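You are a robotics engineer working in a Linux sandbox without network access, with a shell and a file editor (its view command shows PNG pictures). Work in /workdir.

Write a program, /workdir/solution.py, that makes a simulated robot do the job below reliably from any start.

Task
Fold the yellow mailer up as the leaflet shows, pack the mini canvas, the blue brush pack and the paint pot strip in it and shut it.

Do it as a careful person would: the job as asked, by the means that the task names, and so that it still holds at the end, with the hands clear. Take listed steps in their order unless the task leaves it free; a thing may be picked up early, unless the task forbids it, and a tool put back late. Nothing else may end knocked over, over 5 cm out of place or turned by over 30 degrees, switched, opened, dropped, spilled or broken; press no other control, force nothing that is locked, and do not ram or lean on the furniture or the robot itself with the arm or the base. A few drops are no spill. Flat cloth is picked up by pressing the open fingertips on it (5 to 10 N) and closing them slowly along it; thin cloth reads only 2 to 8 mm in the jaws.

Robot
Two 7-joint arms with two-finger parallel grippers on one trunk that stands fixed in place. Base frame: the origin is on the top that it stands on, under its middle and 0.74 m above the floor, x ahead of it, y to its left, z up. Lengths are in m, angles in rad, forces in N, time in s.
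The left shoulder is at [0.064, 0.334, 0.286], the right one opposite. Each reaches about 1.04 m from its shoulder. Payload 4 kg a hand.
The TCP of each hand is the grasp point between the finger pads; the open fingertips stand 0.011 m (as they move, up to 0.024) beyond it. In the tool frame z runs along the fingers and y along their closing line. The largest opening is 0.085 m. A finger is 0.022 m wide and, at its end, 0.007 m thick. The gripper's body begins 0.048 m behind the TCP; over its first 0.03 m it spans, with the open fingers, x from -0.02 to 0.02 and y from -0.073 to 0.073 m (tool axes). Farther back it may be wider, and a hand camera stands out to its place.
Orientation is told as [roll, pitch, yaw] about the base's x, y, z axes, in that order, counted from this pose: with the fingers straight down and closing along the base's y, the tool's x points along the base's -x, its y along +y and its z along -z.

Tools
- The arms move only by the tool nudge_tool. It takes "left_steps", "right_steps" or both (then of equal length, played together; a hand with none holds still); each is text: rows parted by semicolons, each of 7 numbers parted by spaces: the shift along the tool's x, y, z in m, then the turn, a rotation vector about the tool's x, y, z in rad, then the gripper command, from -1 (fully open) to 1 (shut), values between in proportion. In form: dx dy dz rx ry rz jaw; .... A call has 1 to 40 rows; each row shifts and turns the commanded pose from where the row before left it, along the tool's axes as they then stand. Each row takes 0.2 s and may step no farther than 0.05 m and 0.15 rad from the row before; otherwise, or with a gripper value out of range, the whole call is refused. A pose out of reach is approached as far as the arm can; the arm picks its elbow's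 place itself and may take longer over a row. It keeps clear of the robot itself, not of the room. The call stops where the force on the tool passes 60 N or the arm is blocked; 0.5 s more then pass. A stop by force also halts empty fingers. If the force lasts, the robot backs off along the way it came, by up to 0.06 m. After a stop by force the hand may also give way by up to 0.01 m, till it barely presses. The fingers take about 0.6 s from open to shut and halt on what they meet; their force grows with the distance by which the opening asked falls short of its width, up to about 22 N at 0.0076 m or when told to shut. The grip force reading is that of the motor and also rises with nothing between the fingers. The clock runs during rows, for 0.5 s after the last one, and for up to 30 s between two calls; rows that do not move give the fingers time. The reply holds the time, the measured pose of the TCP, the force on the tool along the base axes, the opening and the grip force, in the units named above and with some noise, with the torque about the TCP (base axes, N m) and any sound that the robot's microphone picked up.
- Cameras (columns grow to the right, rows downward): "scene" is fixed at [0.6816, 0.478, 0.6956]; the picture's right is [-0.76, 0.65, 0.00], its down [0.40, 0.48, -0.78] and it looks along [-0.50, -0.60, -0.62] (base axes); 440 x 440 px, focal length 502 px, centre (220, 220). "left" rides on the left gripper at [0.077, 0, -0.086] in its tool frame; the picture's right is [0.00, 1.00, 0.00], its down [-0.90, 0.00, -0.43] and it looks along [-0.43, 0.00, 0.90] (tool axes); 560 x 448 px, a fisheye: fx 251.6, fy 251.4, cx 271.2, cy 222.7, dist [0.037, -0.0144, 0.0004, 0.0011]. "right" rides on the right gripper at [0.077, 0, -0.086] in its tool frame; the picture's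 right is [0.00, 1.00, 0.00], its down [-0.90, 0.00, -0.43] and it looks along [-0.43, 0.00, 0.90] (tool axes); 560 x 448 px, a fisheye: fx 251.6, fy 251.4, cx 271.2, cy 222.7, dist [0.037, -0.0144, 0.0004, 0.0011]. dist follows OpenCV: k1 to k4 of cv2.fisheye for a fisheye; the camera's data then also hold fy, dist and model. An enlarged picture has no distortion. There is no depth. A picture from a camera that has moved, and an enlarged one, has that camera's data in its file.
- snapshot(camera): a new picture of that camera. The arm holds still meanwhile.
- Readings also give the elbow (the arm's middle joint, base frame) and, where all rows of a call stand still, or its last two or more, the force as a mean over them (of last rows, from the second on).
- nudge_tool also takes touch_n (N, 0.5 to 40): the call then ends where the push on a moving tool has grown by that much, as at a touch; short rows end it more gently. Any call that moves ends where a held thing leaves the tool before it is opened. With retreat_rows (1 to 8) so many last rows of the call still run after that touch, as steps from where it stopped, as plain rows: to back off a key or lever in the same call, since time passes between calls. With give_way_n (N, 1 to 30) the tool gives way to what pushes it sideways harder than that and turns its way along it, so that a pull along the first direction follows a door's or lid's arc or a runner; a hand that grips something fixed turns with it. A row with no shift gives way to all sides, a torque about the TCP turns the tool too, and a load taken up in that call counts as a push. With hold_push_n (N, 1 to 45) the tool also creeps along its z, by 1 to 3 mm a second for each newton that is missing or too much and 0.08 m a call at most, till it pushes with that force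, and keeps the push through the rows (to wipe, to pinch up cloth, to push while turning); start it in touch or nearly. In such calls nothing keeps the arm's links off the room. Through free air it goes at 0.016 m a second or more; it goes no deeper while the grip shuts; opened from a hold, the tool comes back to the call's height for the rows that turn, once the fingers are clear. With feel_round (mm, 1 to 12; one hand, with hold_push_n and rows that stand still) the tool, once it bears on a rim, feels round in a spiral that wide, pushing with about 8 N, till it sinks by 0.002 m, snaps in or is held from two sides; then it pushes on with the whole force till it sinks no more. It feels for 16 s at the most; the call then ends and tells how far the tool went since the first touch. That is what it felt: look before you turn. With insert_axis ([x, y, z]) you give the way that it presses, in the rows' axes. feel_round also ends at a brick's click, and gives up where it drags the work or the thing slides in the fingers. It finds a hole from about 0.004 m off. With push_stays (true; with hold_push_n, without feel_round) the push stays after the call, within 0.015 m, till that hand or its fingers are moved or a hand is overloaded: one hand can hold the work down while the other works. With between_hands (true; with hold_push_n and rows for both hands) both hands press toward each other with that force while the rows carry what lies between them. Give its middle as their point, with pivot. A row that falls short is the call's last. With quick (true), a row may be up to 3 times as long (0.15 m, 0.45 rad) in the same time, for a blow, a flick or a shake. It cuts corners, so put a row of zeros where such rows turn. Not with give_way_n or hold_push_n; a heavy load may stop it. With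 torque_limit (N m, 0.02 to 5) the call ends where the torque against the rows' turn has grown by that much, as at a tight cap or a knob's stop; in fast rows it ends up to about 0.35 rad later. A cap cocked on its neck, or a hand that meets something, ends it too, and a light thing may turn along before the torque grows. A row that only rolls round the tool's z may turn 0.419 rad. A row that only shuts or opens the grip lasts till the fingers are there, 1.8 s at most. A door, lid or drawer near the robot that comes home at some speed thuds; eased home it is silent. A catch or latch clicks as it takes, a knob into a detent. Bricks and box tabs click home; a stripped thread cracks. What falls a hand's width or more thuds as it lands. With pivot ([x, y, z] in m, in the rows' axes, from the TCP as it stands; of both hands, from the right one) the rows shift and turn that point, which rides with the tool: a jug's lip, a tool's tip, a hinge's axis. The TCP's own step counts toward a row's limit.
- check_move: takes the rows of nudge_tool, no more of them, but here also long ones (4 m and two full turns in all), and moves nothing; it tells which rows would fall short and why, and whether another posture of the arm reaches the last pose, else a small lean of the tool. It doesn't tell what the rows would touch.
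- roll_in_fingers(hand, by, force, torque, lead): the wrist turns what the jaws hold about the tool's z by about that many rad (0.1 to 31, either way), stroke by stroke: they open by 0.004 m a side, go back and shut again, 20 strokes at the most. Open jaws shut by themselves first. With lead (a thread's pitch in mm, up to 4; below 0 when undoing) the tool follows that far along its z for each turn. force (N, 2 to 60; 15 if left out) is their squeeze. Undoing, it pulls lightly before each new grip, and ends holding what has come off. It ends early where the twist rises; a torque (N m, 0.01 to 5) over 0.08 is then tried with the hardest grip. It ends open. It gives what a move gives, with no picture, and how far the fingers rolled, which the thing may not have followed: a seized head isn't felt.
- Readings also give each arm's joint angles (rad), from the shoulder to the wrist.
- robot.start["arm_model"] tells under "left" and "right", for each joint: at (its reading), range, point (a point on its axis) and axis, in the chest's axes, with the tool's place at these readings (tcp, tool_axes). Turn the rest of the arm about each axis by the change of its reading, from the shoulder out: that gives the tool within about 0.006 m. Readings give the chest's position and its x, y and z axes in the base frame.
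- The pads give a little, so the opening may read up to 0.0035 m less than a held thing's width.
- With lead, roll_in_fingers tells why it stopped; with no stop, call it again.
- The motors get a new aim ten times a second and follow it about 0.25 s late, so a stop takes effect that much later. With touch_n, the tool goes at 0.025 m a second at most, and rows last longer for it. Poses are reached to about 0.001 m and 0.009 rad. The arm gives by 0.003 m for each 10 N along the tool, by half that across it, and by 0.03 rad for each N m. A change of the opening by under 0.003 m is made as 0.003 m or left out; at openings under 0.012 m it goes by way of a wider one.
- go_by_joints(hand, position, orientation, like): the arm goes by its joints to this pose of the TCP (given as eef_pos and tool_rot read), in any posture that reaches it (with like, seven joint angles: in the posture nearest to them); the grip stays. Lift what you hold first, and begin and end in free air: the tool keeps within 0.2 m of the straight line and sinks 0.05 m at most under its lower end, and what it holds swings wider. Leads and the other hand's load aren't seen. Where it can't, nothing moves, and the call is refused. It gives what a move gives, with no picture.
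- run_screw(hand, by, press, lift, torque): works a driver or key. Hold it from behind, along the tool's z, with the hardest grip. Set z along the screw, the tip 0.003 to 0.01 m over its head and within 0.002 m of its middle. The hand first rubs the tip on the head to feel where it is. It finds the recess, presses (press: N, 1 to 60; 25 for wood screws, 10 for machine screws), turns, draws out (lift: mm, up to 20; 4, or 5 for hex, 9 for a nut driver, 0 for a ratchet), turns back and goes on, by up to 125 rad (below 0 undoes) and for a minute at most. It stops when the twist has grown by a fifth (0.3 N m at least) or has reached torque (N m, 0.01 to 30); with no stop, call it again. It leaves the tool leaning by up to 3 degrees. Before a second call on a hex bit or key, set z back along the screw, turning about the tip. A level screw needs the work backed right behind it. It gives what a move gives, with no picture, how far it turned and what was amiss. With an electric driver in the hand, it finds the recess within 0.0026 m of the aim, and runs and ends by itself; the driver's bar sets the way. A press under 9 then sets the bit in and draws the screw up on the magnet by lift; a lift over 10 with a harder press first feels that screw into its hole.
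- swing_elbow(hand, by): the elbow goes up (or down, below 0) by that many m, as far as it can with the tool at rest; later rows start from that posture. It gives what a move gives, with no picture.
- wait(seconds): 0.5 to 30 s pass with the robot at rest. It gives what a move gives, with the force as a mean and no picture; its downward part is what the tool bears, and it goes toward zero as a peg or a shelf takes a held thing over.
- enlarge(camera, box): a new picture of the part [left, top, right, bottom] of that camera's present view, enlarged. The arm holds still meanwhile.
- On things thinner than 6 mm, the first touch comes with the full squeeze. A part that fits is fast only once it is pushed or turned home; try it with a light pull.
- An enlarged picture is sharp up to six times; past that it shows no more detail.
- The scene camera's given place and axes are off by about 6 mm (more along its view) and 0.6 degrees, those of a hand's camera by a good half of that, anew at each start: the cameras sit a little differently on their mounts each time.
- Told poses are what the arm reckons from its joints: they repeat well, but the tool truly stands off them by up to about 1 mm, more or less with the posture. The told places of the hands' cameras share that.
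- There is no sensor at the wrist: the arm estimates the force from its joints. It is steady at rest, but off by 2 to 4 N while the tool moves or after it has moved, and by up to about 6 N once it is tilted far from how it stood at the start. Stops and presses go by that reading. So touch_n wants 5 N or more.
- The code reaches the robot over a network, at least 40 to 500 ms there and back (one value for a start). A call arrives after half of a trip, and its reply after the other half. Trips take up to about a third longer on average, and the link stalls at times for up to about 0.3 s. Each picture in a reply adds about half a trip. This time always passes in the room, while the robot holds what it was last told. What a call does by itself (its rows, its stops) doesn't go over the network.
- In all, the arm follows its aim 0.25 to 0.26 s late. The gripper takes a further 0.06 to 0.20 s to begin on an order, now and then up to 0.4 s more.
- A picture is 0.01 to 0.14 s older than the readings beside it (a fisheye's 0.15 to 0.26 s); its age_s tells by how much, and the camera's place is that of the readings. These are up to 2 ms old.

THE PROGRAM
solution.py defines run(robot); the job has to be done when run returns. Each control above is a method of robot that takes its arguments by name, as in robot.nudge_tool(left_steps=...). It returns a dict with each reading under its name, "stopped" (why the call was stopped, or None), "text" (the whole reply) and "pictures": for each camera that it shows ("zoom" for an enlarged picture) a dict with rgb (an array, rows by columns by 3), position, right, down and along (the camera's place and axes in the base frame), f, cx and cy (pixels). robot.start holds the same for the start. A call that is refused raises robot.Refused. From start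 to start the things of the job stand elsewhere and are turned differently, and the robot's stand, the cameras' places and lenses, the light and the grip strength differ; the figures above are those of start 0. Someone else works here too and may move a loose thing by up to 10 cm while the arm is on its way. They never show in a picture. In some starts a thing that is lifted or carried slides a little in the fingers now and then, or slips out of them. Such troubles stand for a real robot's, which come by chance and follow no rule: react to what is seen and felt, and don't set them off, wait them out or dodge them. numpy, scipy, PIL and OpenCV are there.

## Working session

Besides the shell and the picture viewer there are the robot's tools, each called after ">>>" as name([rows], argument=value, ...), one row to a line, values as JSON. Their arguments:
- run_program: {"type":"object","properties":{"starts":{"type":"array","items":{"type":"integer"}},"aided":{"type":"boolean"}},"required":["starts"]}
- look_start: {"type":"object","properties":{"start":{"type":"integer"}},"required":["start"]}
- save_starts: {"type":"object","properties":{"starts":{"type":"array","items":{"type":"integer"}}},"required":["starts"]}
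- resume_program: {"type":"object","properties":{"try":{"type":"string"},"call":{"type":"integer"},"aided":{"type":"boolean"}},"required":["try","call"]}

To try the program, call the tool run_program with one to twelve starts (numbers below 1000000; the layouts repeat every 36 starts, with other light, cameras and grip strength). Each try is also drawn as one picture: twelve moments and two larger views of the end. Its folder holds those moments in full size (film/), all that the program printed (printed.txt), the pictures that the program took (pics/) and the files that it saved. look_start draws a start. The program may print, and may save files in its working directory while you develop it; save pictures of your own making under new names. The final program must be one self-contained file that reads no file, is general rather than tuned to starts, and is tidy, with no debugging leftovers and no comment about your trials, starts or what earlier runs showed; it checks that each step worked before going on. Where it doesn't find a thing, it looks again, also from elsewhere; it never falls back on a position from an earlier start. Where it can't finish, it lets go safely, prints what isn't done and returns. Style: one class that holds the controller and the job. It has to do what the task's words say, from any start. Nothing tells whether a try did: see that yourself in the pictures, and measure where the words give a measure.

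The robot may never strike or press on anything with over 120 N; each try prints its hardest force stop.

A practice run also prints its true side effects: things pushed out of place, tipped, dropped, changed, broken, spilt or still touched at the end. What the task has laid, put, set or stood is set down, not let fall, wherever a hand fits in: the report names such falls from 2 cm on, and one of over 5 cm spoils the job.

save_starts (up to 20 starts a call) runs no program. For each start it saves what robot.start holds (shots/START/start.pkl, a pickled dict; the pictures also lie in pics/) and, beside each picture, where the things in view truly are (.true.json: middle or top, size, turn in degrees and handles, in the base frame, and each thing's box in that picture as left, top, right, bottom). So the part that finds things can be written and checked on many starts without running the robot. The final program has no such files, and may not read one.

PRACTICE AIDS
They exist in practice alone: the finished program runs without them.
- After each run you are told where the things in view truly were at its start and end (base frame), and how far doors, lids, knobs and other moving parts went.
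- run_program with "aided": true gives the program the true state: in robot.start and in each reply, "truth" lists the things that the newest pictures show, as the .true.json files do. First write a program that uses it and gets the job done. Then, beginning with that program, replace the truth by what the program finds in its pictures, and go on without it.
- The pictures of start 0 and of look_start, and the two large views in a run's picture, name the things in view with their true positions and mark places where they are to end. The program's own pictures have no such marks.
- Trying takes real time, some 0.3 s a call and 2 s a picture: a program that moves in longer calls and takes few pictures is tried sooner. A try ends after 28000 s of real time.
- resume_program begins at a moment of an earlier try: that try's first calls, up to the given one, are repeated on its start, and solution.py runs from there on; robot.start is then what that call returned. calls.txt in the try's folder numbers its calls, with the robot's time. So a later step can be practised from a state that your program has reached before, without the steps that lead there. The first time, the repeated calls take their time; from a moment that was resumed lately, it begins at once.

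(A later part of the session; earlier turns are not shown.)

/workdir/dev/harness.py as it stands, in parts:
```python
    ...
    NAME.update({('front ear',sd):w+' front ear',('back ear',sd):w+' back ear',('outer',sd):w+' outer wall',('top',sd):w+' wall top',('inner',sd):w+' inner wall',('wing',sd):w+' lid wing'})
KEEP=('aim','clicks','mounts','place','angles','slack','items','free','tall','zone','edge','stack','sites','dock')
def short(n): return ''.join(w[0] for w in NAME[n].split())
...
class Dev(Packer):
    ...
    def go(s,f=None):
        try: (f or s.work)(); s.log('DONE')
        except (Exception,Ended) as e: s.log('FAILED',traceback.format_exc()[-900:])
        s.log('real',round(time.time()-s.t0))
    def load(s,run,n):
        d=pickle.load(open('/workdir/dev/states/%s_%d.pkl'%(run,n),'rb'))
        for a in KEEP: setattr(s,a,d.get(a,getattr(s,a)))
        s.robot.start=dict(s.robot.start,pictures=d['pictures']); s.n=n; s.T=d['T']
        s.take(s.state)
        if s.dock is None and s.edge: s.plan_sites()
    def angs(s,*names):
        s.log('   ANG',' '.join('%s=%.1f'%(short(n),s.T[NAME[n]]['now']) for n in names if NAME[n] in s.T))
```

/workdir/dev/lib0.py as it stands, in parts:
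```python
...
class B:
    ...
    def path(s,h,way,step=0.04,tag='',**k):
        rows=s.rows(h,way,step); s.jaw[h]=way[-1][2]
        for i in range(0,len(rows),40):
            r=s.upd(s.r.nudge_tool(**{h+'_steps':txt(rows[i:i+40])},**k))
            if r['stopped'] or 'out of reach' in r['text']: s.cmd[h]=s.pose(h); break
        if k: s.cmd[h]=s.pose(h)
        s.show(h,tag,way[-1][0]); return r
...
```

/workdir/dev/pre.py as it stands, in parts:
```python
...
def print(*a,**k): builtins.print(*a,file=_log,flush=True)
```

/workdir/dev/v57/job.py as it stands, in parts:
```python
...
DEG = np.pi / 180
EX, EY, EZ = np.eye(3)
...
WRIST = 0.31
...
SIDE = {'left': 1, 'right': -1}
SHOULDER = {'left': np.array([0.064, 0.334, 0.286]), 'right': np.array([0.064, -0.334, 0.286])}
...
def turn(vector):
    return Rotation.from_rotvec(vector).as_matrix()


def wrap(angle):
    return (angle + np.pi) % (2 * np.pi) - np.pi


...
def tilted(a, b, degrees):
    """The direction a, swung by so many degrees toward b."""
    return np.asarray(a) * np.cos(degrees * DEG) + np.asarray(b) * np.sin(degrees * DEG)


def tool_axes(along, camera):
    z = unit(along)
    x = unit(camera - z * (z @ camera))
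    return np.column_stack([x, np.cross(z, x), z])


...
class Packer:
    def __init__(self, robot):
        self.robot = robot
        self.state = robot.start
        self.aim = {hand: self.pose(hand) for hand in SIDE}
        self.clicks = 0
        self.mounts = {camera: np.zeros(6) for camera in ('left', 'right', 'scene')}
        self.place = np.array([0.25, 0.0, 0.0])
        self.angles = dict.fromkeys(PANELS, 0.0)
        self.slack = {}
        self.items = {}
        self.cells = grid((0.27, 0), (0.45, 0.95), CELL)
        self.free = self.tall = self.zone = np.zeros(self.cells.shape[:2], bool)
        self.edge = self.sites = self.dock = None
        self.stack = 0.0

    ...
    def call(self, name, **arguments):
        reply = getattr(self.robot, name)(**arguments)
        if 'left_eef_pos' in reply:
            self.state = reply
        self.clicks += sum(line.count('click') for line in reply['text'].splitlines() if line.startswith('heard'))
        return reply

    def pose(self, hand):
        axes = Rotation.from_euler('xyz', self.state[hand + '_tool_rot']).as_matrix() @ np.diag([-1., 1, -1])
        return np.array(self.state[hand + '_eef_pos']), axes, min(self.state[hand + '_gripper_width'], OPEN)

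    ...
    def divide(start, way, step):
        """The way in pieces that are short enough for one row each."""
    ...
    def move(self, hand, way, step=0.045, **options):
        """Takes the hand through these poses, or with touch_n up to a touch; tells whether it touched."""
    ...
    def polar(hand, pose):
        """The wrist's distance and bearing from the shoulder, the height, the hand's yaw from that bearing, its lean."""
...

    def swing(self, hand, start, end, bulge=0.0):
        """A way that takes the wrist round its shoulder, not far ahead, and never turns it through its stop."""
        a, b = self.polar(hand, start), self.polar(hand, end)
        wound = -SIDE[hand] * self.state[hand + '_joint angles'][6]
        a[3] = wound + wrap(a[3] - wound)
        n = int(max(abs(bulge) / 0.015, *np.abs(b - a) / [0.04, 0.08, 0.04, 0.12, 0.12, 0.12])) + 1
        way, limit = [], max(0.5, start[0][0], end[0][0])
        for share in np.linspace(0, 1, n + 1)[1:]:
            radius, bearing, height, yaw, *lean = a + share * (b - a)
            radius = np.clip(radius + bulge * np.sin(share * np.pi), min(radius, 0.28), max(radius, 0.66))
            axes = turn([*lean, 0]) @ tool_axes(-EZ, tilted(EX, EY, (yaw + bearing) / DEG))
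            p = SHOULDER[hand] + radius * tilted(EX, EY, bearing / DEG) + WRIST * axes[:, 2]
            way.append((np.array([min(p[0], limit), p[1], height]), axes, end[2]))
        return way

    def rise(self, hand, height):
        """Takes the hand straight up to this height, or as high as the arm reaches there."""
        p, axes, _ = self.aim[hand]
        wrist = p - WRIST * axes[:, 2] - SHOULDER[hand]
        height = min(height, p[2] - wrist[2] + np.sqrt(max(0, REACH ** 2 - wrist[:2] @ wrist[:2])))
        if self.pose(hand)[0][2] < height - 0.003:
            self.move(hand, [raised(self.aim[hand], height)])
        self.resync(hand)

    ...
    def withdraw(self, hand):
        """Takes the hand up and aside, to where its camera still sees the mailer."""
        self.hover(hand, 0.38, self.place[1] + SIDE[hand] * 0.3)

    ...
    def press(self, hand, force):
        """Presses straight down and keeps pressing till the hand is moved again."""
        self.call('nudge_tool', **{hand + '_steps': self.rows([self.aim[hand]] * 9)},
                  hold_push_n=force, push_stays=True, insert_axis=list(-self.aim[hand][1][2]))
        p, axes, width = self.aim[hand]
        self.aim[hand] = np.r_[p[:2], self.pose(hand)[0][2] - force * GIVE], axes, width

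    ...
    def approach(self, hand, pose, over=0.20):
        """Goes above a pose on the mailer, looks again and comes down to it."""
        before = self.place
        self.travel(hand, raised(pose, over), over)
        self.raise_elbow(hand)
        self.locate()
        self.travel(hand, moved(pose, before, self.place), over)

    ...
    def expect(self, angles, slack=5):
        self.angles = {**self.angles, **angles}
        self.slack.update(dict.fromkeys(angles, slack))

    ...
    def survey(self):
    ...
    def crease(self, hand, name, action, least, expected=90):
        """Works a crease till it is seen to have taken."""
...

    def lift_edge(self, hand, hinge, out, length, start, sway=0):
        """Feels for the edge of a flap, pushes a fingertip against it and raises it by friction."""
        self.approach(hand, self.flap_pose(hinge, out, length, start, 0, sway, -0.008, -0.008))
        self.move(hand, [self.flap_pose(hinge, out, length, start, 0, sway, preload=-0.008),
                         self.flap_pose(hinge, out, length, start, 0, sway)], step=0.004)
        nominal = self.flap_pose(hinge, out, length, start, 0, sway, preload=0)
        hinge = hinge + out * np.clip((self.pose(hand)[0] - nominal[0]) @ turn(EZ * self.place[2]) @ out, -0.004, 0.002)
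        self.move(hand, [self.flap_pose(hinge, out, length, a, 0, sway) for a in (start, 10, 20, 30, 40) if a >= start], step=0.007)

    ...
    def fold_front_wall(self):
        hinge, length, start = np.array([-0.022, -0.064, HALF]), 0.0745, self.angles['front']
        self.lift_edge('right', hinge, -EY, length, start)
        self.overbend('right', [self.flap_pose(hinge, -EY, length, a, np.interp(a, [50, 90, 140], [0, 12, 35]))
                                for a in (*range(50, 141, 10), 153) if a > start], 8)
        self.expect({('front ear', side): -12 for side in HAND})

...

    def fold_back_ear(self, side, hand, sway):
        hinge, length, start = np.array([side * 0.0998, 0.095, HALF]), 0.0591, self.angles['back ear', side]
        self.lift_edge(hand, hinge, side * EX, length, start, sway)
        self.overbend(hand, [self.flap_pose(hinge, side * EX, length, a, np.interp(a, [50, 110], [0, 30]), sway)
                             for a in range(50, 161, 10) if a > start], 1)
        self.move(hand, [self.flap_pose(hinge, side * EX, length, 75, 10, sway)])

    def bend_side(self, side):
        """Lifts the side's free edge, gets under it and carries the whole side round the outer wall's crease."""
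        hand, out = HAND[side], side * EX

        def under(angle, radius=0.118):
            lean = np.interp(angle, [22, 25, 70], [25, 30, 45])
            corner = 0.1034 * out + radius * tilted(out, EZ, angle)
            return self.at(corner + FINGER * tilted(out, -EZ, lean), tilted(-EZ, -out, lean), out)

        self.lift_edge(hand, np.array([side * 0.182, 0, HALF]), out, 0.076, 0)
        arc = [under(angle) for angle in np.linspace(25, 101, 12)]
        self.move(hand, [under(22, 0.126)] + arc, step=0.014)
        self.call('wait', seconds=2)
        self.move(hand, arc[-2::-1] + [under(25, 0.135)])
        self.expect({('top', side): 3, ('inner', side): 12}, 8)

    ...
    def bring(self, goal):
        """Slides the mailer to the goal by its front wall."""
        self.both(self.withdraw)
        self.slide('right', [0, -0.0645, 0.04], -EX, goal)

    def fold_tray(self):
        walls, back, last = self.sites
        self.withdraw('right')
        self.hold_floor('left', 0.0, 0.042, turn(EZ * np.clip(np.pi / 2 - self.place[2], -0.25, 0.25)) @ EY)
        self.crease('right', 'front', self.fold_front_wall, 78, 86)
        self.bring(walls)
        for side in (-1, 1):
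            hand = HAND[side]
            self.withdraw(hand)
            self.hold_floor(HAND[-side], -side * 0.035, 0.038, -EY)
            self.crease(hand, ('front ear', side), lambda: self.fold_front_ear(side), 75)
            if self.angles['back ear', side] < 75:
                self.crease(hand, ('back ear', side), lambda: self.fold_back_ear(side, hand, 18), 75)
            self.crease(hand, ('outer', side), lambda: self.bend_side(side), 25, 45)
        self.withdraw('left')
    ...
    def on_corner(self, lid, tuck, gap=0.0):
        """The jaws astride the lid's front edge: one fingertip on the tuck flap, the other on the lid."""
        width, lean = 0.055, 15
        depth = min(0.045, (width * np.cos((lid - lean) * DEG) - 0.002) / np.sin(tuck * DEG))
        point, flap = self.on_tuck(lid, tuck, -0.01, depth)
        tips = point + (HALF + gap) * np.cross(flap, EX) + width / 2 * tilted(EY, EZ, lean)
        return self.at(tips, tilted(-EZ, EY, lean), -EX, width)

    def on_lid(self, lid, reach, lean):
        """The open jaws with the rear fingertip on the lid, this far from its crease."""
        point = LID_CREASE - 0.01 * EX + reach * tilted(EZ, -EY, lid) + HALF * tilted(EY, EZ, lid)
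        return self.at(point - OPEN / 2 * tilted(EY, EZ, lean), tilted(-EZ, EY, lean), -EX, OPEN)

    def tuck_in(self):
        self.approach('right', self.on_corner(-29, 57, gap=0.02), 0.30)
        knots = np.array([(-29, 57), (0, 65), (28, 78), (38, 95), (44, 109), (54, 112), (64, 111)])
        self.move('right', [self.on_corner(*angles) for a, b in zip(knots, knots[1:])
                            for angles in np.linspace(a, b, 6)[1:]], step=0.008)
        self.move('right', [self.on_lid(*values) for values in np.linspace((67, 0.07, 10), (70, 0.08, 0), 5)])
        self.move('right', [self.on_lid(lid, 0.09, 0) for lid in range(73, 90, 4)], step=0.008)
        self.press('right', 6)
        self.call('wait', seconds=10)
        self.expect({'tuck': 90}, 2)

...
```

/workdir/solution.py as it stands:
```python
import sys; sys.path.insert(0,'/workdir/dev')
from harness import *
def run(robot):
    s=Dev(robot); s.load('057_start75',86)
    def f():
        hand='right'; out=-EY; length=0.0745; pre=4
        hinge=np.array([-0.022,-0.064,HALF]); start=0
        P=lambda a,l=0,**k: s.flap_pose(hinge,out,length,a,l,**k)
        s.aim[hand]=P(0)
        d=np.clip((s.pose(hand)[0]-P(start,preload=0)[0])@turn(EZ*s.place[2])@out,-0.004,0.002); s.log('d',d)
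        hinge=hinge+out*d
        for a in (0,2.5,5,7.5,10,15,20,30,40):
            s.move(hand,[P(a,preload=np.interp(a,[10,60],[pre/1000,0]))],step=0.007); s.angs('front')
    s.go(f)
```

>>> resume_program(try="057_start75", call=86, aided=true)

```text
start 75: the program ran to its end; ended at 200 s after 9 calls; force stops 0; side effects: kit box is still touched; picture: runs/060_start75/film.png
truly, at the start (base frame, m): yellow mailer middle [0.242, -0.097, 0.002], turned 121.0 degrees; mini canvas middle [0.134, 0.215, 0.008], turned -150.0 degrees; yellow mailer inside top [0.239, -0.099, 0.003], turned 121.0 degrees; blue brush pack middle [0.189, -0.602, 0.008], turned 57.0 degrees; paint pot strip middle [0.236, 0.23, 0.009], turned -94.0 degrees; yellow mailer front wall middle [0.329, -0.045, 0.002], turned to 0.0 degrees (shut 90.0, open 0.0); yellow mailer right front ear middle [0.262, 0.065, 0.002], turned to -0.0 degrees (shut 90.0, open 0.0); yellow mailer left inner wall middle [0.357, -0.287, 0.002], turned to 0.0 degrees (shut 90.0, open 0.0); yellow mailer left front ear middle [0.394, -0.156, 0.002], turned to -0.0 degrees (shut 90.0, open 0.0); yellow mailer left wall top middle [0.336, -0.253, 0.002], turned to 0.0 degrees (shut 90.0, open 0.0); yellow mailer left outer wall middle [0.315, -0.218, 0.002], turned to -0.0 degrees (shut 90.0, open 0.0); yellow mailer left back ear middle [0.223, -0.259, 0.002], turned to 0.0 degrees (shut 90.0, open 0.0); yellow mailer right outer wall middle [0.17, 0.024, 0.002], turned to -0.0 degrees (shut 90.0, open 0.0); yellow mailer right wall top middle [0.149, 0.059, 0.002], turned to 0.0 degrees (shut 90.0, open 0.0); yellow mailer left lid wing middle [0.131, -0.304, 0.002], turned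 to 0.0 degrees (shut 90.0, open 0.0); yellow mailer right inner wall middle [0.128, 0.093, 0.002], turned to 0.0 degrees (shut 90.0, open 0.0)
truly, at the end (base frame, m): yellow mailer middle [0.376, -0.139, 0.002], turned 123.0 degrees; mini canvas middle [0.134, 0.215, 0.008], turned -150.0 degrees; yellow mailer inside top [0.372, -0.142, 0.003], turned 123.0 degrees; blue brush pack middle [0.189, -0.602, 0.008], turned 57.0 degrees; paint pot strip middle [0.236, 0.23, 0.009], turned -94.0 degrees; yellow mailer back wall middle [0.29, -0.195, 0.002], turned to 0.0 degrees (shut 90.0, open 0.0); yellow mailer front wall middle [0.46, -0.084, 0.002], turned to -0.0 degrees (shut 90.0, open 0.0); yellow mailer left front ear middle [0.53, -0.193, 0.002], turned to 0.0 degrees (shut 90.0, open 0.0); yellow mailer left back ear middle [0.362, -0.302, 0.002], turned to 0.3 degrees (shut 90.0, open 0.0); yellow mailer right back ear middle [0.221, -0.086, 0.002], turned to 0.3 degrees (shut 90.0, open 0.0); yellow mailer left outer wall middle [0.453, -0.257, 0.002], turned to 0.0 degrees (shut 90.0, open 0.0); yellow mailer right outer wall middle [0.299, -0.021, 0.002], turned to 0.3 degrees (shut 90.0, open 0.0); yellow mailer lid middle [0.207, -0.249, 0.002], turned to -0.0 degrees (shut 90.0, open 0.0); yellow mailer right front ear middle [0.389, 0.023, 0.002], turned to 0.1 degrees (shut 90.0, open 0.0); yellow mailer left wall top middle [0.475, -0.292, 0.002], turned to -0.0 degrees (shut 90.0, open 0.0); yellow mailer right wall top middle [0.276, 0.013, 0.002], turned to -0.0 degrees (shut 90.0, open 0.0)
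truly, parts that move: yellow mailer front wall turns from 90 (shut) to 0 (open) degrees: 0 at the start, 0 to 8.6 on the way, -0 at the end; yellow mailer right front ear turns from 90 (shut) to 0 (open) degrees: -0 at the start, -0 to 0.1 on the way, 0.1 at the end; yellow mailer left inner wall turns from 90 (shut) to 0 (open) degrees: 0 at the start, 0 to 0 on the way, 0 at the end; yellow mailer left front ear turns from 90 (shut) to 0 (open) degrees: -0 at the start, -0 to -0 on the way, 0 at the end; yellow mailer left wall top turns from 90 (shut) to 0 (open) degrees: 0 at the start, 0 to 0 on the way, -0 at the end; yellow mailer left outer wall turns from 90 (shut) to 0 (open) degrees: -0 at the start, -0 to -0 on the way, 0 at the end; yellow mailer left back ear turns from 90 (shut) to 0 (open) degrees: 0 at the start, 0 to 0.3 on the way, 0.3 at the end; yellow mailer right outer wall turns from 90 (shut) to 0 (open) degrees: -0 at the start, -0 to 0.3 on the way, 0.3 at the end
```

```bash
cd /workdir; cut -c1-150 runs/060*/log.txt | grep -v snapshot
```

```text
d -0.0005494538676705909
87 191 f R tip[-22 -149 -1] e[0 -4 2] F[1 -5 0] w0.0 box(376, -138, 123, 0) canvas[134 215 8 -150 0] brush[189 -602 8 57 0] pot[236 230 9 -94 0]
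   ANG fw=0.8
88 192 f R tip[-22 -149 1] e[0 -4 1] F[-1 -6 -2] w0.0 fw=3 box(376, -139, 123, 0)
   ANG fw=2.6
89 193 f R tip[-22 -148 4] e[-1 -3 0] F[0 -5 -2] w0.0 fw=5
   ANG fw=4.7
90 194 f R tip[-23 -148 8] e[-1 -3 1] F[0 -5 -2] w0.0 fw=8
   ANG fw=7.5
91 195 f R tip[-22 -148 10] e[0 -3 0] F[1 -4 -4] w0.0
   ANG fw=8.6
92 196 f R tip[-22 -144 16] e[-1 -1 0] F[1 0 0] w0.0 fw=0
   ANG fw=-0.0
93 197 f R tip[-22 -143 22] e[0 -1 0] F[2 1 -2] w0.0
   ANG fw=-0.0
94 198 f R tip[-22 -138 33] e[0 -1 0] F[2 2 -1] w0.0
   ANG fw=-0.0
95 200 f R tip[-22 -132 42] e[-1 -1 0] F[1 2 0] w0.0
   ANG fw=-0.0
DONE
real 10
```

```bash
cd /workdir; sed -i 's/pre=4$/pre=6.5/' solution.py; grep -n "pre=" solution.py
```

```text
6:        hand='right'; out=-EY; length=0.0745; pre=6.5
```

>>> resume_program(try="057_start75", call=86, aided=true)

```text
start 75: the program ran to its end; ended at 199 s after 9 calls; force stops 0; side effects: kit box is still touched; kit box front is still touched; picture: runs/061_start75/film.png
truly, at the start (base frame, m): yellow mailer middle [0.242, -0.097, 0.002], turned 121.0 degrees; mini canvas middle [0.134, 0.215, 0.008], turned -150.0 degrees; yellow mailer inside top [0.239, -0.099, 0.003], turned 121.0 degrees; blue brush pack middle [0.189, -0.602, 0.008], turned 57.0 degrees; paint pot strip middle [0.236, 0.23, 0.009], turned -94.0 degrees; yellow mailer front wall middle [0.329, -0.045, 0.002], turned to 0.0 degrees (shut 90.0, open 0.0); yellow mailer right front ear middle [0.262, 0.065, 0.002], turned to -0.0 degrees (shut 90.0, open 0.0); yellow mailer left inner wall middle [0.357, -0.287, 0.002], turned to 0.0 degrees (shut 90.0, open 0.0); yellow mailer left front ear middle [0.394, -0.156, 0.002], turned to -0.0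 degrees (shut 90.0, open 0.0); yellow mailer left wall top middle [0.336, -0.253, 0.002], turned to 0.0 degrees (shut 90.0, open 0.0); yellow mailer left outer wall middle [0.315, -0.218, 0.002], turned to -0.0 degrees (shut 90.0, open 0.0); yellow mailer left back ear middle [0.223, -0.259, 0.002], turned to 0.0 degrees (shut 90.0, open 0.0); yellow mailer right outer wall middle [0.17, 0.024, 0.002], turned to -0.0 degrees (shut 90.0, open 0.0); yellow mailer right wall top middle [0.149, 0.059, 0.002], turned to 0.0 degrees (shut 90.0, open 0.0); yellow mailer left lid wing middle [0.131, -0.304, 0.002], turned to 0.0 degrees (shut 90.0, open 0.0); yellow mailer right inner wall middle [0.128, 0.093, 0.002], turned to 0.0 degrees (shut 90.0, open 0.0)
truly, at the end (base frame, m): yellow mailer middle [0.375, -0.14, 0.002], turned 123.0 degrees; mini canvas middle [0.134, 0.215, 0.008], turned -150.0 degrees; yellow mailer inside top [0.372, -0.142, 0.003], turned 123.0 degrees; blue brush pack middle [0.189, -0.602, 0.008], turned 57.0 degrees; paint pot strip middle [0.236, 0.23, 0.009], turned -94.0 degrees; yellow mailer back wall middle [0.29, -0.195, 0.002], turned to 0.0 degrees (shut 90.0, open 0.0); yellow mailer front wall middle [0.454, -0.088, 0.023], turned to 36.1 degrees (shut 90.0, open 0.0); yellow mailer left front ear middle [0.524, -0.197, 0.023], turned to 0.0 degrees (shut 90.0, open 0.0); yellow mailer left back ear middle [0.361, -0.302, 0.002], turned to 0.3 degrees (shut 90.0, open 0.0); yellow mailer right back ear middle [0.221, -0.086, 0.002], turned to 0.2 degrees (shut 90.0, open 0.0); yellow mailer left outer wall middle [0.452, -0.258, 0.002], turned to 0.1 degrees (shut 90.0, open 0.0); yellow mailer right outer wall middle [0.298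, -0.022, 0.002], turned to 0.0 degrees (shut 90.0, open 0.0); yellow mailer lid middle [0.206, -0.25, 0.002], turned to -0.0 degrees (shut 90.0, open 0.0); yellow mailer right front ear middle [0.383, 0.019, 0.023], turned to 0.0 degrees (shut 90.0, open 0.0); yellow mailer left wall top middle [0.474, -0.292, 0.002], turned to -0.0 degrees (shut 90.0, open 0.0); yellow mailer right wall top middle [0.276, 0.013, 0.002], turned to 0.0 degrees (shut 90.0, open 0.0)
truly, parts that move: yellow mailer front wall turns from 90 (shut) to 0 (open) degrees: 0 at the start, 0 to 36.1 on the way, 36.1 at the end; yellow mailer right front ear turns from 90 (shut) to 0 (open) degrees: -0 at the start, -0 to -0 on the way, 0 at the end; yellow mailer left inner wall turns from 90 (shut) to 0 (open) degrees: 0 at the start, 0 to 0 on the way, 0 at the end; yellow mailer left front ear turns from 90 (shut) to 0 (open) degrees: -0 at the start, -0 to -0 on the way, 0 at the end; yellow mailer left wall top turns from 90 (shut) to 0 (open) degrees: 0 at the start, 0 to 0 on the way, -0 at the end; yellow mailer left outer wall turns from 90 (shut) to 0 (open) degrees: -0 at the start, -0 to 0.1 on the way, 0.1 at the end; yellow mailer left back ear turns from 90 (shut) to 0 (open) degrees: 0 at the start, 0 to 0.3 on the way, 0.3 at the end; yellow mailer right outer wall turns from 90 (shut) to 0 (open) degrees: -0 at the start, -0 to -0 on the way, 0 at the end
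```

```bash
cd /workdir; cut -c1-150 runs/061*/log.txt | grep -v snapshot; for d in runs/057_* runs/047*; do grep -h 'lift_edge<\(fold_back_ear\|bend_side\) [RL]' $d/log.txt | sed -e 's/lift_edge<//' -e 's/w0.0//' -e 's/box(.*//' -e 's/^[0-9]* [0-9]* //' | paste - - | cut -c1-170; done | sort | awk '{print}' | sed -e 's/fold_back_ear//2' -e 's/bend_side//2' | head -70
```

```text
d -0.0005494538676705909
87 191 f R tip[-22 -148 -1] e[0 -6 2] F[0 -6 0] w0.0 box(375, -139, 123, 0) canvas[134 215 8 -150 0] brush[189 -602 8 57 0] pot[236 230 9 -94 0]
   ANG fw=1.1
88 192 f R tip[-22 -148 2] e[0 -5 2] F[-1 -7 -3] w0.0 fw=3
   ANG fw=3.2
89 193 f R tip[-23 -148 5] e[-1 -5 1] F[0 -6 -2] w0.0 fw=5
   ANG fw=5.3
90 194 f R tip[-23 -148 8] e[-1 -5 1] F[-1 -7 -2] w0.0 fw=8
   ANG fw=7.8
91 195 f R tip[-23 -147 11] e[-1 -5 1] F[0 -7 -4] w0.0 fw=10
   ANG fw=9.8
92 196 f R tip[-23 -146 17] e[-1 -5 0] F[0 -6 -3] w0.0 fw=14 box(375, -140, 123, 0)
   ANG fw=14.0
93 197 f R tip[-23 -144 23] e[-1 -4 0] F[0 -5 -3] w0.0 fw=18
   ANG fw=18.3
94 198 f R tip[-23 -140 33] e[-1 -4 0] F[-1 -4 -3] w0.0 fw=27
   ANG fw=27.2
95 199 f R tip[-23 -134 43] e[-1 -4 1] F[0 -6 -1] w0.0 fw=36
   ANG fw=36.0
DONE
real 10
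bend_side L tip[268 -1 0] e[3 -1 3] F[5 0 9] 	 L tip[255 -1 44] e[5 -1 1] F[10 -1 5]  riw=20 rwt=15
bend_side L tip[268 -1 0] e[3 -1 3] F[6 1 8] 	 L tip[255 -1 43] e[6 -1 0] F[8 -3 2]  riw=20 rwt=14 
bend_side L tip[268 -1 0] e[3 -1 3] F[8 0 9] 	 L tip[255 -1 43] e[5 -1 0] F[12 -2 4]  riw=20 rwt=15
bend_side L tip[268 0 -1] e[3 0 2] F[7 0 6] 	 L tip[255 0 43] e[5 0 0] F[10 0 3]  riw=20 rwt=15
bend_side L tip[268 0 -1] e[3 0 2] F[7 2 9] 	 L tip[254 0 44] e[5 0 1] F[12 1 7]  riw=21 rwt=15
bend_side L tip[268 0 0] e[3 0 3] F[5 -1 4] 	 L tip[254 0 44] e[5 0 1] F[7 -3 2]  riw=21 rwt=15
bend_side L tip[268 0 0] e[3 0 3] F[7 0 7] 	 L tip[255 0 43] e[5 0 0] F[9 -2 3]  riw=20 rwt=15
bend_side L tip[269 -1 -1] e[4 -1 2] F[10 0 7] 	 L tip[256 -1 44] e[5 -1 0] F[11 -1 5]  riw=21 rwt=15
bend_side L tip[269 -1 -1] e[4 -1 2] F[11 0 9] 	 L tip[256 -1 43] e[5 -1 0] F[11 -3 1]  riw=20 rwt=15
bend_side L tip[269 -1 0] e[4 -1 3] F[10 0 9] 	 L tip[256 -1 43] e[5 -1 0] F[12 0 5]  riw=20 rwt=15
bend_side L tip[269 -1 0] e[4 -1 3] F[8 0 10] 	 L tip[256 -1 44] e[5 -1 0] F[10 -1 3]  riw=20 rwt=15
bend_side L tip[269 -2 0] e[4 -2 3] F[10 -1 9] 	 L tip[256 -2 44] e[5 -2 1] F[10 -1 1]  riw=20 rwt=15
bend_side L tip[269 0 0] e[4 0 3] F[7 1 7] 	 L tip[257 0 43] e[6 0 -1] F[8 0 0]  riw=18 rwt=16
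bend_side L tip[270 -1 -1] e[5 0 2] F[9 3 9] 	 L tip[257 -1 43] e[5 -1 0] F[9 1 3]  riw=20 rwt=15
bend_side R tip[-268 -1 -1] e[-3 -1 2] F[-7 2 5] 	 R tip[-254 -1 45] e[-4 -1 2] F[-8 3 4]  liw=22 lwt=15
bend_side R tip[-268 -1 0] e[-3 -1 3] F[-5 1 9] 	 R tip[-255 -1 44] e[-5 -1 1] F[-8 2 4]  liw=20 lwt=15
bend_side R tip[-268 -1 0] e[-3 -1 3] F[-5 3 5] 	 R tip[-254 -2 44] e[-5 -2 1] F[-8 1 1]  liw=20 lwt=16 
bend_side R tip[-268 -1 0] e[-3 -1 3] F[-7 0 8] 	 R tip[-254 -1 44] e[-4 -1 1] F[-9 1 5]  liw=21 lwt=15
bend_side R tip[-269 -1 0] e[-4 -1 3] F[-10 1 9] 	 R tip[-255 -1 45] e[-4 -1 1] F[-11 1 4]  liw=21 lwt=15
bend_side R tip[-269 -1 0] e[-4 -1 3] F[-5 1 6] 	 R tip[-255 -1 44] e[-5 -1 1] F[-8 -1 6]  liw=21 lwt=15
bend_side R tip[-269 -1 0] e[-4 -1 3] F[-5 1 9] 	 R tip[-255 -1 44] e[-5 -1 1] F[-7 0 6]  liw=20 lwt=16
bend_side R tip[-269 -1 0] e[-4 -1 3] F[-7 1 9] 	 R tip[-256 -1 44] e[-5 -1 1] F[-9 2 4]  liw=20 lwt=16
bend_side R tip[-269 -1 0] e[-4 -1 3] F[-8 2 8] 	 R tip[-256 -1 44] e[-5 -1 1] F[-9 -1 4]  liw=21 lwt=15
bend_side R tip[-269 -2 -1] e[-4 -2 2] F[-4 1 5] 	 R tip[-255 -2 44] e[-5 -2 1] F[-7 2 3]  liw=21 lwt=16
bend_side R tip[-269 0 -1] e[-4 0 2] F[-5 2 4] 	 R tip[-254 -1 45] e[-4 -1 2] F[-5 2 4]  liw=22 lwt=15
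bend_side R tip[-270 -2 -1] e[-5 -2 2] F[-8 3 7] 	 R tip[-256 -2 45] e[-4 -2 2] F[-8 -1 2]  liw=21 lwt=15
bend_side R tip[-270 -2 0] e[-5 -2 3] F[-12 2 9] 	 R tip[-255 -2 45] e[-4 -2 2] F[-11 0 5]  liw=22 lwt=14 
bend_side R tip[-271 -2 -1] e[-5 -2 2] F[-10 -1 4] 	 R tip[-257 -2 45] e[-5 -2 1] F[-8 -2 2]  liw=20 lwt=16
fold_back_ear L tip[169 95 1] e[4 0 2] F[9 -3 6] 	 L tip[158 96 35] e[3 1 1] F[7 -2 4]  rbe=35 
fold_back_ear L tip[170 94 0] e[4 -1 1] F[7 -2 2] 	 L tip[159 94 34] e[4 -1 -1] F[9 0 0]  rbe=34
fold_back_ear L tip[170 95 1] e[4 -1 2] F[7 0 5] 	 L tip[159 95 36] e[3 0 1] F[6 -1 2]  rbe=36 
fold_back_ear L tip[170 95 1] e[4 0 1] F[9 2 8] 	 L tip[158 95 36] e[3 0 1] F[8 1 4]  rbe=36 
fold_back_ear L tip[170 95 1] e[4 0 2] F[10 1 7] 	 L tip[160 95 34] e[4 0 0] F[9 0 3]  rbe=34 
fold_back_ear L tip[170 95 1] e[4 0 2] F[12 -2 6] 	 L tip[159 96 35] e[3 0 0] F[9 -1 2]  rbe=35 
fold_back_ear L tip[171 95 1] e[4 0 2] F[9 -3 7] 	 L tip[160 95 35] e[4 0 1] F[7 -1 3]  rbe=35
fold_back_ear L tip[171 95 1] e[5 0 2] F[9 -1 6] 	 L tip[160 95 35] e[4 0 0] F[8 -1 1]  rbe=35
fold_back_ear R tip[-170 94 1] e[-4 -1 2] F[-10 1 5] 	 R tip[-159 94 35] e[-3 -1 1] F[-9 0 4]  lbe=36
fold_back_ear R tip[-170 95 1] e[-4 0 2] F[-12 0 6] 	 R tip[-159 95 35] e[-3 0 1] F[-10 -1 5]  lbe=35
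fold_back_ear R tip[-170 95 1] e[-4 0 2] F[-14 -3 7] 	 R tip[-159 96 35] e[-3 1 1] F[-9 0 4]  lbe=35 
fold_back_ear R tip[-171 94 1] e[-4 -1 2] F[-8 0 8] 	 R tip[-160 94 36] e[-3 -1 1] F[-7 1 3]  lbe=36
fold_back_ear R tip[-171 94 1] e[-5 -1 2] F[-10 1 6] 	 R tip[-160 94 35] e[-3 -1 1] F[-7 0 6]  lbe=36 
fold_back_ear R tip[-171 94 1] e[-5 -1 2] F[-11 1 7] 	 R tip[-160 95 35] e[-4 0 0] F[-8 1 5]  lbe=34
fold_back_ear R tip[-171 94 1] e[-5 -1 2] F[-13 1 8] 	 R tip[-159 94 36] e[-3 -1 1] F[-10 0 4]  lbe=36
fold_back_ear R tip[-171 94 1] e[-5 -1 2] F[-18 0 10] 	 R tip[-160 95 35] e[-3 0 0] F[-11 1 6]  lbe=35 
fold_back_ear R tip[-171 94 1] e[-5 -1 2] F[-8 2 6] 	 R tip[-160 95 35] e[-3 -1 1] F[-6 2 3]  lbe=35
fold_back_ear R tip[-171 95 1] e[-5 0 2] F[-10 1 5] 	 R tip[-159 95 36] e[-3 0 1] F[-7 1 5]  lbe=36
fold_back_ear R tip[-171 95 1] e[-5 0 2] F[-10 3 3] 	 R tip[-159 95 36] e[-3 0 1] F[-8 2 2]  lbe=36
fold_back_ear R tip[-171 95 1] e[-5 0 2] F[-12 1 8] 	 R tip[-159 95 36] e[-3 0 1] F[-7 2 4]  lbe=36
fold_back_ear R tip[-171 95 1] e[-5 0 2] F[-14 0 6] 	 R tip[-159 95 36] e[-3 0 1] F[-8 1 3]  lbe=36
fold_back_ear R tip[-172 95 1] e[-6 0 2] F[-14 1 8] 	 R tip[-161 95 35] e[-4 0 1] F[-10 -1 4]  lbe=35
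fold_back_ear R tip[170 95 1] e[4 1 2] F[13 1 4] 	 R tip[158 95 36] e[3 0 1] F[11 1 6]  rbe=36
fold_back_ear R tip[170 95 1] e[4 1 2] F[9 1 4] 	 R tip[158 96 36] e[3 1 2] F[7 1 5]  rbe=36
fold_back_ear R tip[171 95 1] e[5 0 2] F[10 0 4] 	 R tip[161 95 36] e[4 0 1] F[5 1 2]  rbe=36
fold_back_ear R tip[171 95 1] e[5 0 2] F[8 -2 3] 	 R tip[159 95 36] e[3 0 2] F[5 0 4]  rbe=36
fold_back_ear R tip[171 95 1] e[5 0 2] F[9 2 4] 	 R tip[160 95 36] e[3 0 1] F[6 -1 4]  rbe=36
fold_back_ear R tip[172 96 1] e[6 1 2] F[14 2 8] 	 R tip[160 96 36] e[3 1 1] F[9 1 3]  rbe=36
```

```bash
cd /workdir; python - <<'P'
import re
s=open('dev/job.py').read()
old=s[s.index("    def swing(self"):s.index("    def rise(self")]
new='''    def swing(self, hand, start, end, bulge=0.0):
        """A way that takes the wrist round its shoulder, well short of the wall, and never turns it through its stop."""
        a, b = self.polar(hand, start), self.polar(hand, end)
        wound = -SIDE[hand] * self.state[hand + '_joint angles'][6]
        a[3] = wound + wrap(a[3] - wound)
        n = int(max(abs(bulge) / 0.015, *np.abs(b - a) / [0.04, 0.08, 0.04, 0.12, 0.12, 0.12])) + 1
        way = []
        for share in np.arange(1, n) / n:
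            radius, bearing, height, yaw, *lean = a + share * (b - a)
            radius = np.clip(radius + bulge * np.sin(share * np.pi), min(radius, 0.28), max(radius, 0.66))
            axes = turn([*lean, 0]) @ tool_axes(-EZ, tilted(EX, EY, (yaw + bearing) / DEG))
            p = SHOULDER[hand] + radius * tilted(EX, EY, bearing / DEG) + WRIST * axes[:, 2]
            way.append((np.array([min(p[0], 0.5, self.wall - 0.145), p[1], height]), axes, end[2]))
        return self.divide(start, way + [end], 0.045)

'''
s=s.replace(old,new)
s=s.replace("""        self.edge = self.sites = self.dock = None
""","""        self.wall = 0.56
        self.edge = self.sites = self.dock = None
""")
s=s.replace("""    def lift_edge(self, hand, hinge, out, length, start, sway=0):
        \"\"\"Feels for the edge of a flap, pushes a fingertip against it and raises it by friction.\"\"\"""","""    def lift_edge(self, hand, hinge, out, length, start, sway=0, extra=0.0):
        \"\"\"Feels for the edge of a flap, pushes a fingertip against it and raises it by friction.

        The push goes deeper by `extra` where the arm is stretched out and gives more.
        \"\"\"""")
s=s.replace("""        hinge = hinge + out * np.clip((self.pose(hand)[0] - nominal[0]) @ turn(EZ * self.place[2]) @ out, -0.004, 0.002)
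""","""        felt = (self.pose(hand)[0] - nominal[0]) @ turn(EZ * self.place[2]) @ out
        hinge = hinge + out * (np.clip(felt, -0.004, 0.002) - extra)
""")
s=s.replace("self.lift_edge('right', hinge, -EY, length, start)","self.lift_edge('right', hinge, -EY, length, start, extra=0.0035)")
s=s.replace("""        self.crease('right', 'front', self.fold_front_wall, 78, 86)
        self.bring(walls)""","""        self.crease('right', 'front', self.fold_front_wall, 78, 86)
        self.withdraw('right')
        self.bring(walls)""")
s=s.replace("(54, 112), (64, 111)])","(54, 112), (64, 111), (72, 108)])")
s=s.replace("np.linspace((67, 0.07, 10), (70, 0.08, 0), 5)","np.linspace((73, 0.07, 10), (76, 0.08, 0), 5)")
s=s.replace("for lid in range(73, 90, 4)]","for lid in range(77, 90, 4)]")
open('dev/job.py','w').write(s)
P
sed -i "s/'sites','dock')/'sites','dock','wall')/" dev/harness.py
cat > solution.py <<'P'
import sys; sys.path.insert(0,'/workdir/dev')
from harness import *
def run(robot):
    s=Dev(robot); s.load('057_start83',428); s.wall=1
    def f():
        s.expect({'lid': -29, 'tuck': 57}, 8)
        s.approach('right', s.on_corner(-29, 57, gap=0.02), 0.30)
        knots = np.array([(-29, 57), (0, 65), (28, 78), (38, 95), (44, 109), (54, 112), (64, 111), (72,108)])
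        way=[s.on_corner(*angles) for a, b in zip(knots, knots[1:]) for angles in np.linspace(a, b, 6)[1:]]
        for part in (way[:20],way[20:25],way[25:30],way[30:]):
            s.move('right',part,step=0.008); s.angs('lid','tuck','back','front')
        for values in np.linspace((73, 0.07, 10), (76, 0.08, 0), 5):
            s.move('right', [s.on_lid(*values)]); s.angs('lid','tuck','back','front')
        s.move('right', [s.on_lid(lid, 0.09, 0) for lid in range(77, 90, 4)], step=0.008); s.angs('lid','tuck','back','front')
        s.press('right', 6); s.call('wait', seconds=10); s.rise('right',0.2); s.angs('lid','tuck','back','front')
    s.go(f)
P
```

```text
(no output)
```

>>> resume_program(try="057_start83", call=428, aided=true)

```text
start 83: the program ran to its end; ended at 998 s after 20 calls; force stops 0; side effects: kit box right side is still touched; kit box right roll is still touched; picture: runs/062_start83/film.png
truly, at the start (base frame, m): yellow mailer middle [0.224, -0.177, 0.002], turned 76.0 degrees; mini canvas middle [0.004, 0.137, 0.008], turned 43.0 degrees; yellow mailer inside top [0.22, -0.176, 0.003], turned 76.0 degrees; blue brush pack middle [0.22, -0.547, 0.008], turned -84.0 degrees; paint pot strip middle [0.282, 0.199, 0.009], turned 174.0 degrees; yellow mailer right front ear middle [0.352, -0.076, 0.002], turned to -0.0 degrees (shut 90.0, open 0.0); yellow mailer left front ear middle [0.291, -0.326, 0.002], turned to -0.0 degrees (shut 90.0, open 0.0); yellow mailer front wall middle [0.323, -0.201, 0.002], turned to 0.0 degrees (shut 90.0, open 0.0); yellow mailer right inner wall middle [0.277, 0.039, 0.002], turned to 0.0 degrees (shut 90.0, open 0.0); yellow mailer right wall top middle [0.267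, 0.0, 0.002], turned to 0.0 degrees (shut 90.0, open 0.0); yellow mailer right outer wall middle [0.258, -0.04, 0.002], turned to -0.0 degrees (shut 90.0, open 0.0)
truly, at the end (base frame, m): yellow mailer middle [0.29, -0.24, 0.002], turned 90.0 degrees; mini canvas middle [0.29, -0.238, 0.011], turned 0.0 degrees; blue brush pack middle [0.293, -0.24, 0.027], turned 90.0 degrees; paint pot strip middle [0.293, -0.239, 0.044], turned -91.0 degrees; yellow mailer right wall top middle [0.291, -0.141, 0.076], turned to 92.1 degrees (shut 90.0, open 0.0); yellow mailer right outer wall middle [0.291, -0.137, 0.039], turned to 90.3 degrees (shut 90.0, open 0.0); yellow mailer right lid wing middle [0.29, -0.153, 0.046], turned to 99.6 degrees (shut 90.0, open 0.0); yellow mailer right inner wall middle [0.291, -0.145, 0.039], turned to 87.4 degrees (shut 90.0, open 0.0); yellow mailer right back ear middle [0.256, -0.14, 0.037], turned to 90.1 degrees (shut 90.0, open 0.0); yellow mailer lid middle [0.29, -0.24, 0.074], turned to 91.2 degrees (shut 90.0, open 0.0); yellow mailer tuck flap middle [0.351, -0.241, 0.038], turned to 88.5 degrees (shut 90.0, open 0.0); yellow mailer front wall middle [0.354, -0.241, 0.039], turned to 89.4 degrees (shut 90.0, open 0.0); yellow mailer back wall middle [0.227, -0.24, 0.039], turned to 90.9 degrees (shut 90.0, open 0.0); yellow mailer left wall top middle [0.289, -0.341, 0.076], turned to 92.0 degrees (shut 90.0, open 0.0); yellow mailer left lid wing middle [0.288, -0.328, 0.046], turned to 98.2 degrees (shut 90.0, open 0.0); yellow mailer left front ear middle [0.325, -0.341, 0.038], turned to 89.6 degrees (shut 90.0, open 0.0)
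truly, parts that move: yellow mailer right front ear turns from 90 (shut) to 0 (open) degrees: -0 at the start, -27.9 to 156.1 on the way, 90 at the end; yellow mailer left front ear turns from 90 (shut) to 0 (open) degrees: -0 at the start, -27.9 to 156.6 on the way, 89.6 at the end; yellow mailer front wall turns from 90 (shut) to 0 (open) degrees: 0 at the start, 0 to 147 on the way, 89.4 at the end; yellow mailer right inner wall turns from 90 (shut) to 0 (open) degrees: 0 at the start, 0 to 110.5 on the way, 87.4 at the end; yellow mailer right wall top turns from 90 (shut) to 0 (open) degrees: 0 at the start, 0 to 92.9 on the way, 92.1 at the end; yellow mailer right outer wall turns from 90 (shut) to 0 (open) degrees: -0 at the start, -0 to 90.4 on the way, 90.3 at the end; yellow mailer left inner wall turns from 90 (shut) to 0 (open) degrees: 0 at the start, 0 to 110.3 on the way, 87.3 at the end; yellow mailer left wall top turns from 90 (shut) to 0 (open) degrees: 0 at the start, 0 to 93.2 on the way, 92 at the end
```

```bash
cd /workdir; cut -c1-150 runs/062*/log.txt | grep -v -e snapshot -e enlarge
```

```text
429 951 rise<approach R tip[-25 84 280] e[0 0 0] F[1 -1 -2] w40.0 rwt=92 row=90 riw=87 rfe=90 rbe=90 tf=56 rlw=100 fw=90 bw=89 l=-29 lwt=92 box(290, -
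430 953 approach<f R tip[-9 151 280] e[1 0 -1] F[1 -1 0] w54.7
431 955 raise_elbow<approach swing_elbow right [-0.2 -0.3 -0.4 2.1 -0.2 1.6 -1.7] -> [0.3 -0.3 -0.1 2.1 -0.1 1.5 -2. ] ['right hand out of reach, appr
FIT approach<f 363 [2.  1.4 0.5] 
435 960 approach<f R tip[-10 150 242] e[0 0 0] F[1 1 1] w54.7
436 968 f R tip[-10 -17 134] e[0 0 0] F[1 0 4] w55.4 tf=111 l=38 bw=91
   ANG l=38.1 tf=110.9 bw=91.0 fw=90.1
437 970 f R tip[-10 -22 117] e[0 -1 2] F[1 -1 5] w56.2 l=50
   ANG l=49.6 tf=112.4 bw=91.0 fw=90.1
438 972 f R tip[-10 -26 104] e[0 -1 2] F[2 -2 5] w56.2 l=59 liw=87
   ANG l=59.3 tf=111.1 bw=91.0 fw=90.1
439 974 f R tip[-10 -31 94] e[0 -2 1] F[-1 -3 5] w56.2 tf=107 l=68 lfe=90
   ANG l=68.4 tf=107.1 bw=91.0 fw=90.1
440 976 f R tip[-10 -42 92] e[0 1 1] F[0 2 3] w85.0 tf=105
   ANG l=68.6 tf=104.6 bw=91.0 fw=89.9
441 977 f R tip[-10 -46 93] e[0 0 1] F[-1 2 2] w85.0 l=70
   ANG l=70.3 tf=103.9 bw=91.0 fw=89.9
442 978 f R tip[-10 -49 95] e[0 0 1] F[-1 2 1] w85.0 box(290, -240, 90, 0)
   ANG l=71.1 tf=103.6 bw=91.0 fw=89.9
443 979 f R tip[-10 -52 96] e[0 0 0] F[0 0 -1] w85.0 tf=103 l=72
   ANG l=72.3 tf=103.0 bw=91.0 fw=89.9
444 981 f R tip[-10 -55 98] e[0 0 1] F[1 2 0] w85.0
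   ANG l=73.2 tf=102.5 bw=91.0 fw=89.8
445 983 f R tip[-11 -68 80] e[-1 -1 0] F[1 0 2] w85.0 tf=92 l=88
   ANG l=87.6 tf=92.1 bw=91.0 fw=89.4
446 985 press<f R tip[-10 -67 74] e[0 0 -6] F[1 1 5] w85.0 tf=88 l=91
447 996 f wait
448 998 rise<f R tip[-10 -67 190] e[0 0 1] F[0 0 -1] w85.0
   ANG l=91.2 tf=88.5 bw=90.9 fw=89.4
DONE
real 58
```

```bash
cd /workdir; cat > solution.py <<'P'
import sys; sys.path.insert(0,'/workdir/dev')
from harness import *
def run(robot):
    s=Dev(robot)
    def f():
        s.survey(); pickle.dump({a:getattr(s,a) for a in KEEP},open('/workdir/dev/states/survey_%d_%d.pkl'%(round(s.place[0]*1000),round(s.place[1]*1000)),'wb'))
    s.go(f)
P
cat > dev/surv.py <<'P'
import sys,os; sys.path.insert(0,'/workdir/dev')
from harness import *
os.makedirs('/tmp/sv',exist_ok=True); os.chdir('/tmp/sv')
for run in sys.argv[1:]:
    s=Dev(None,run,10000)
    try: s.survey()
    except BaseException as e: print(run,repr(e)); continue
    pickle.dump({a:getattr(s,a,None) for a in KEEP},open('/workdir/dev/states/survey_%s.pkl'%run,'wb'))
P
(JOB=v57 python dev/surv.py 057_start{72,74,75,77,81,82,83,86,87,88,90}; JOB=v47 python dev/surv.py 047_start{37,40,43,44,48,53,60,69}) > /tmp/sv.log 2>&1 &
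```

```text
(no output)
```

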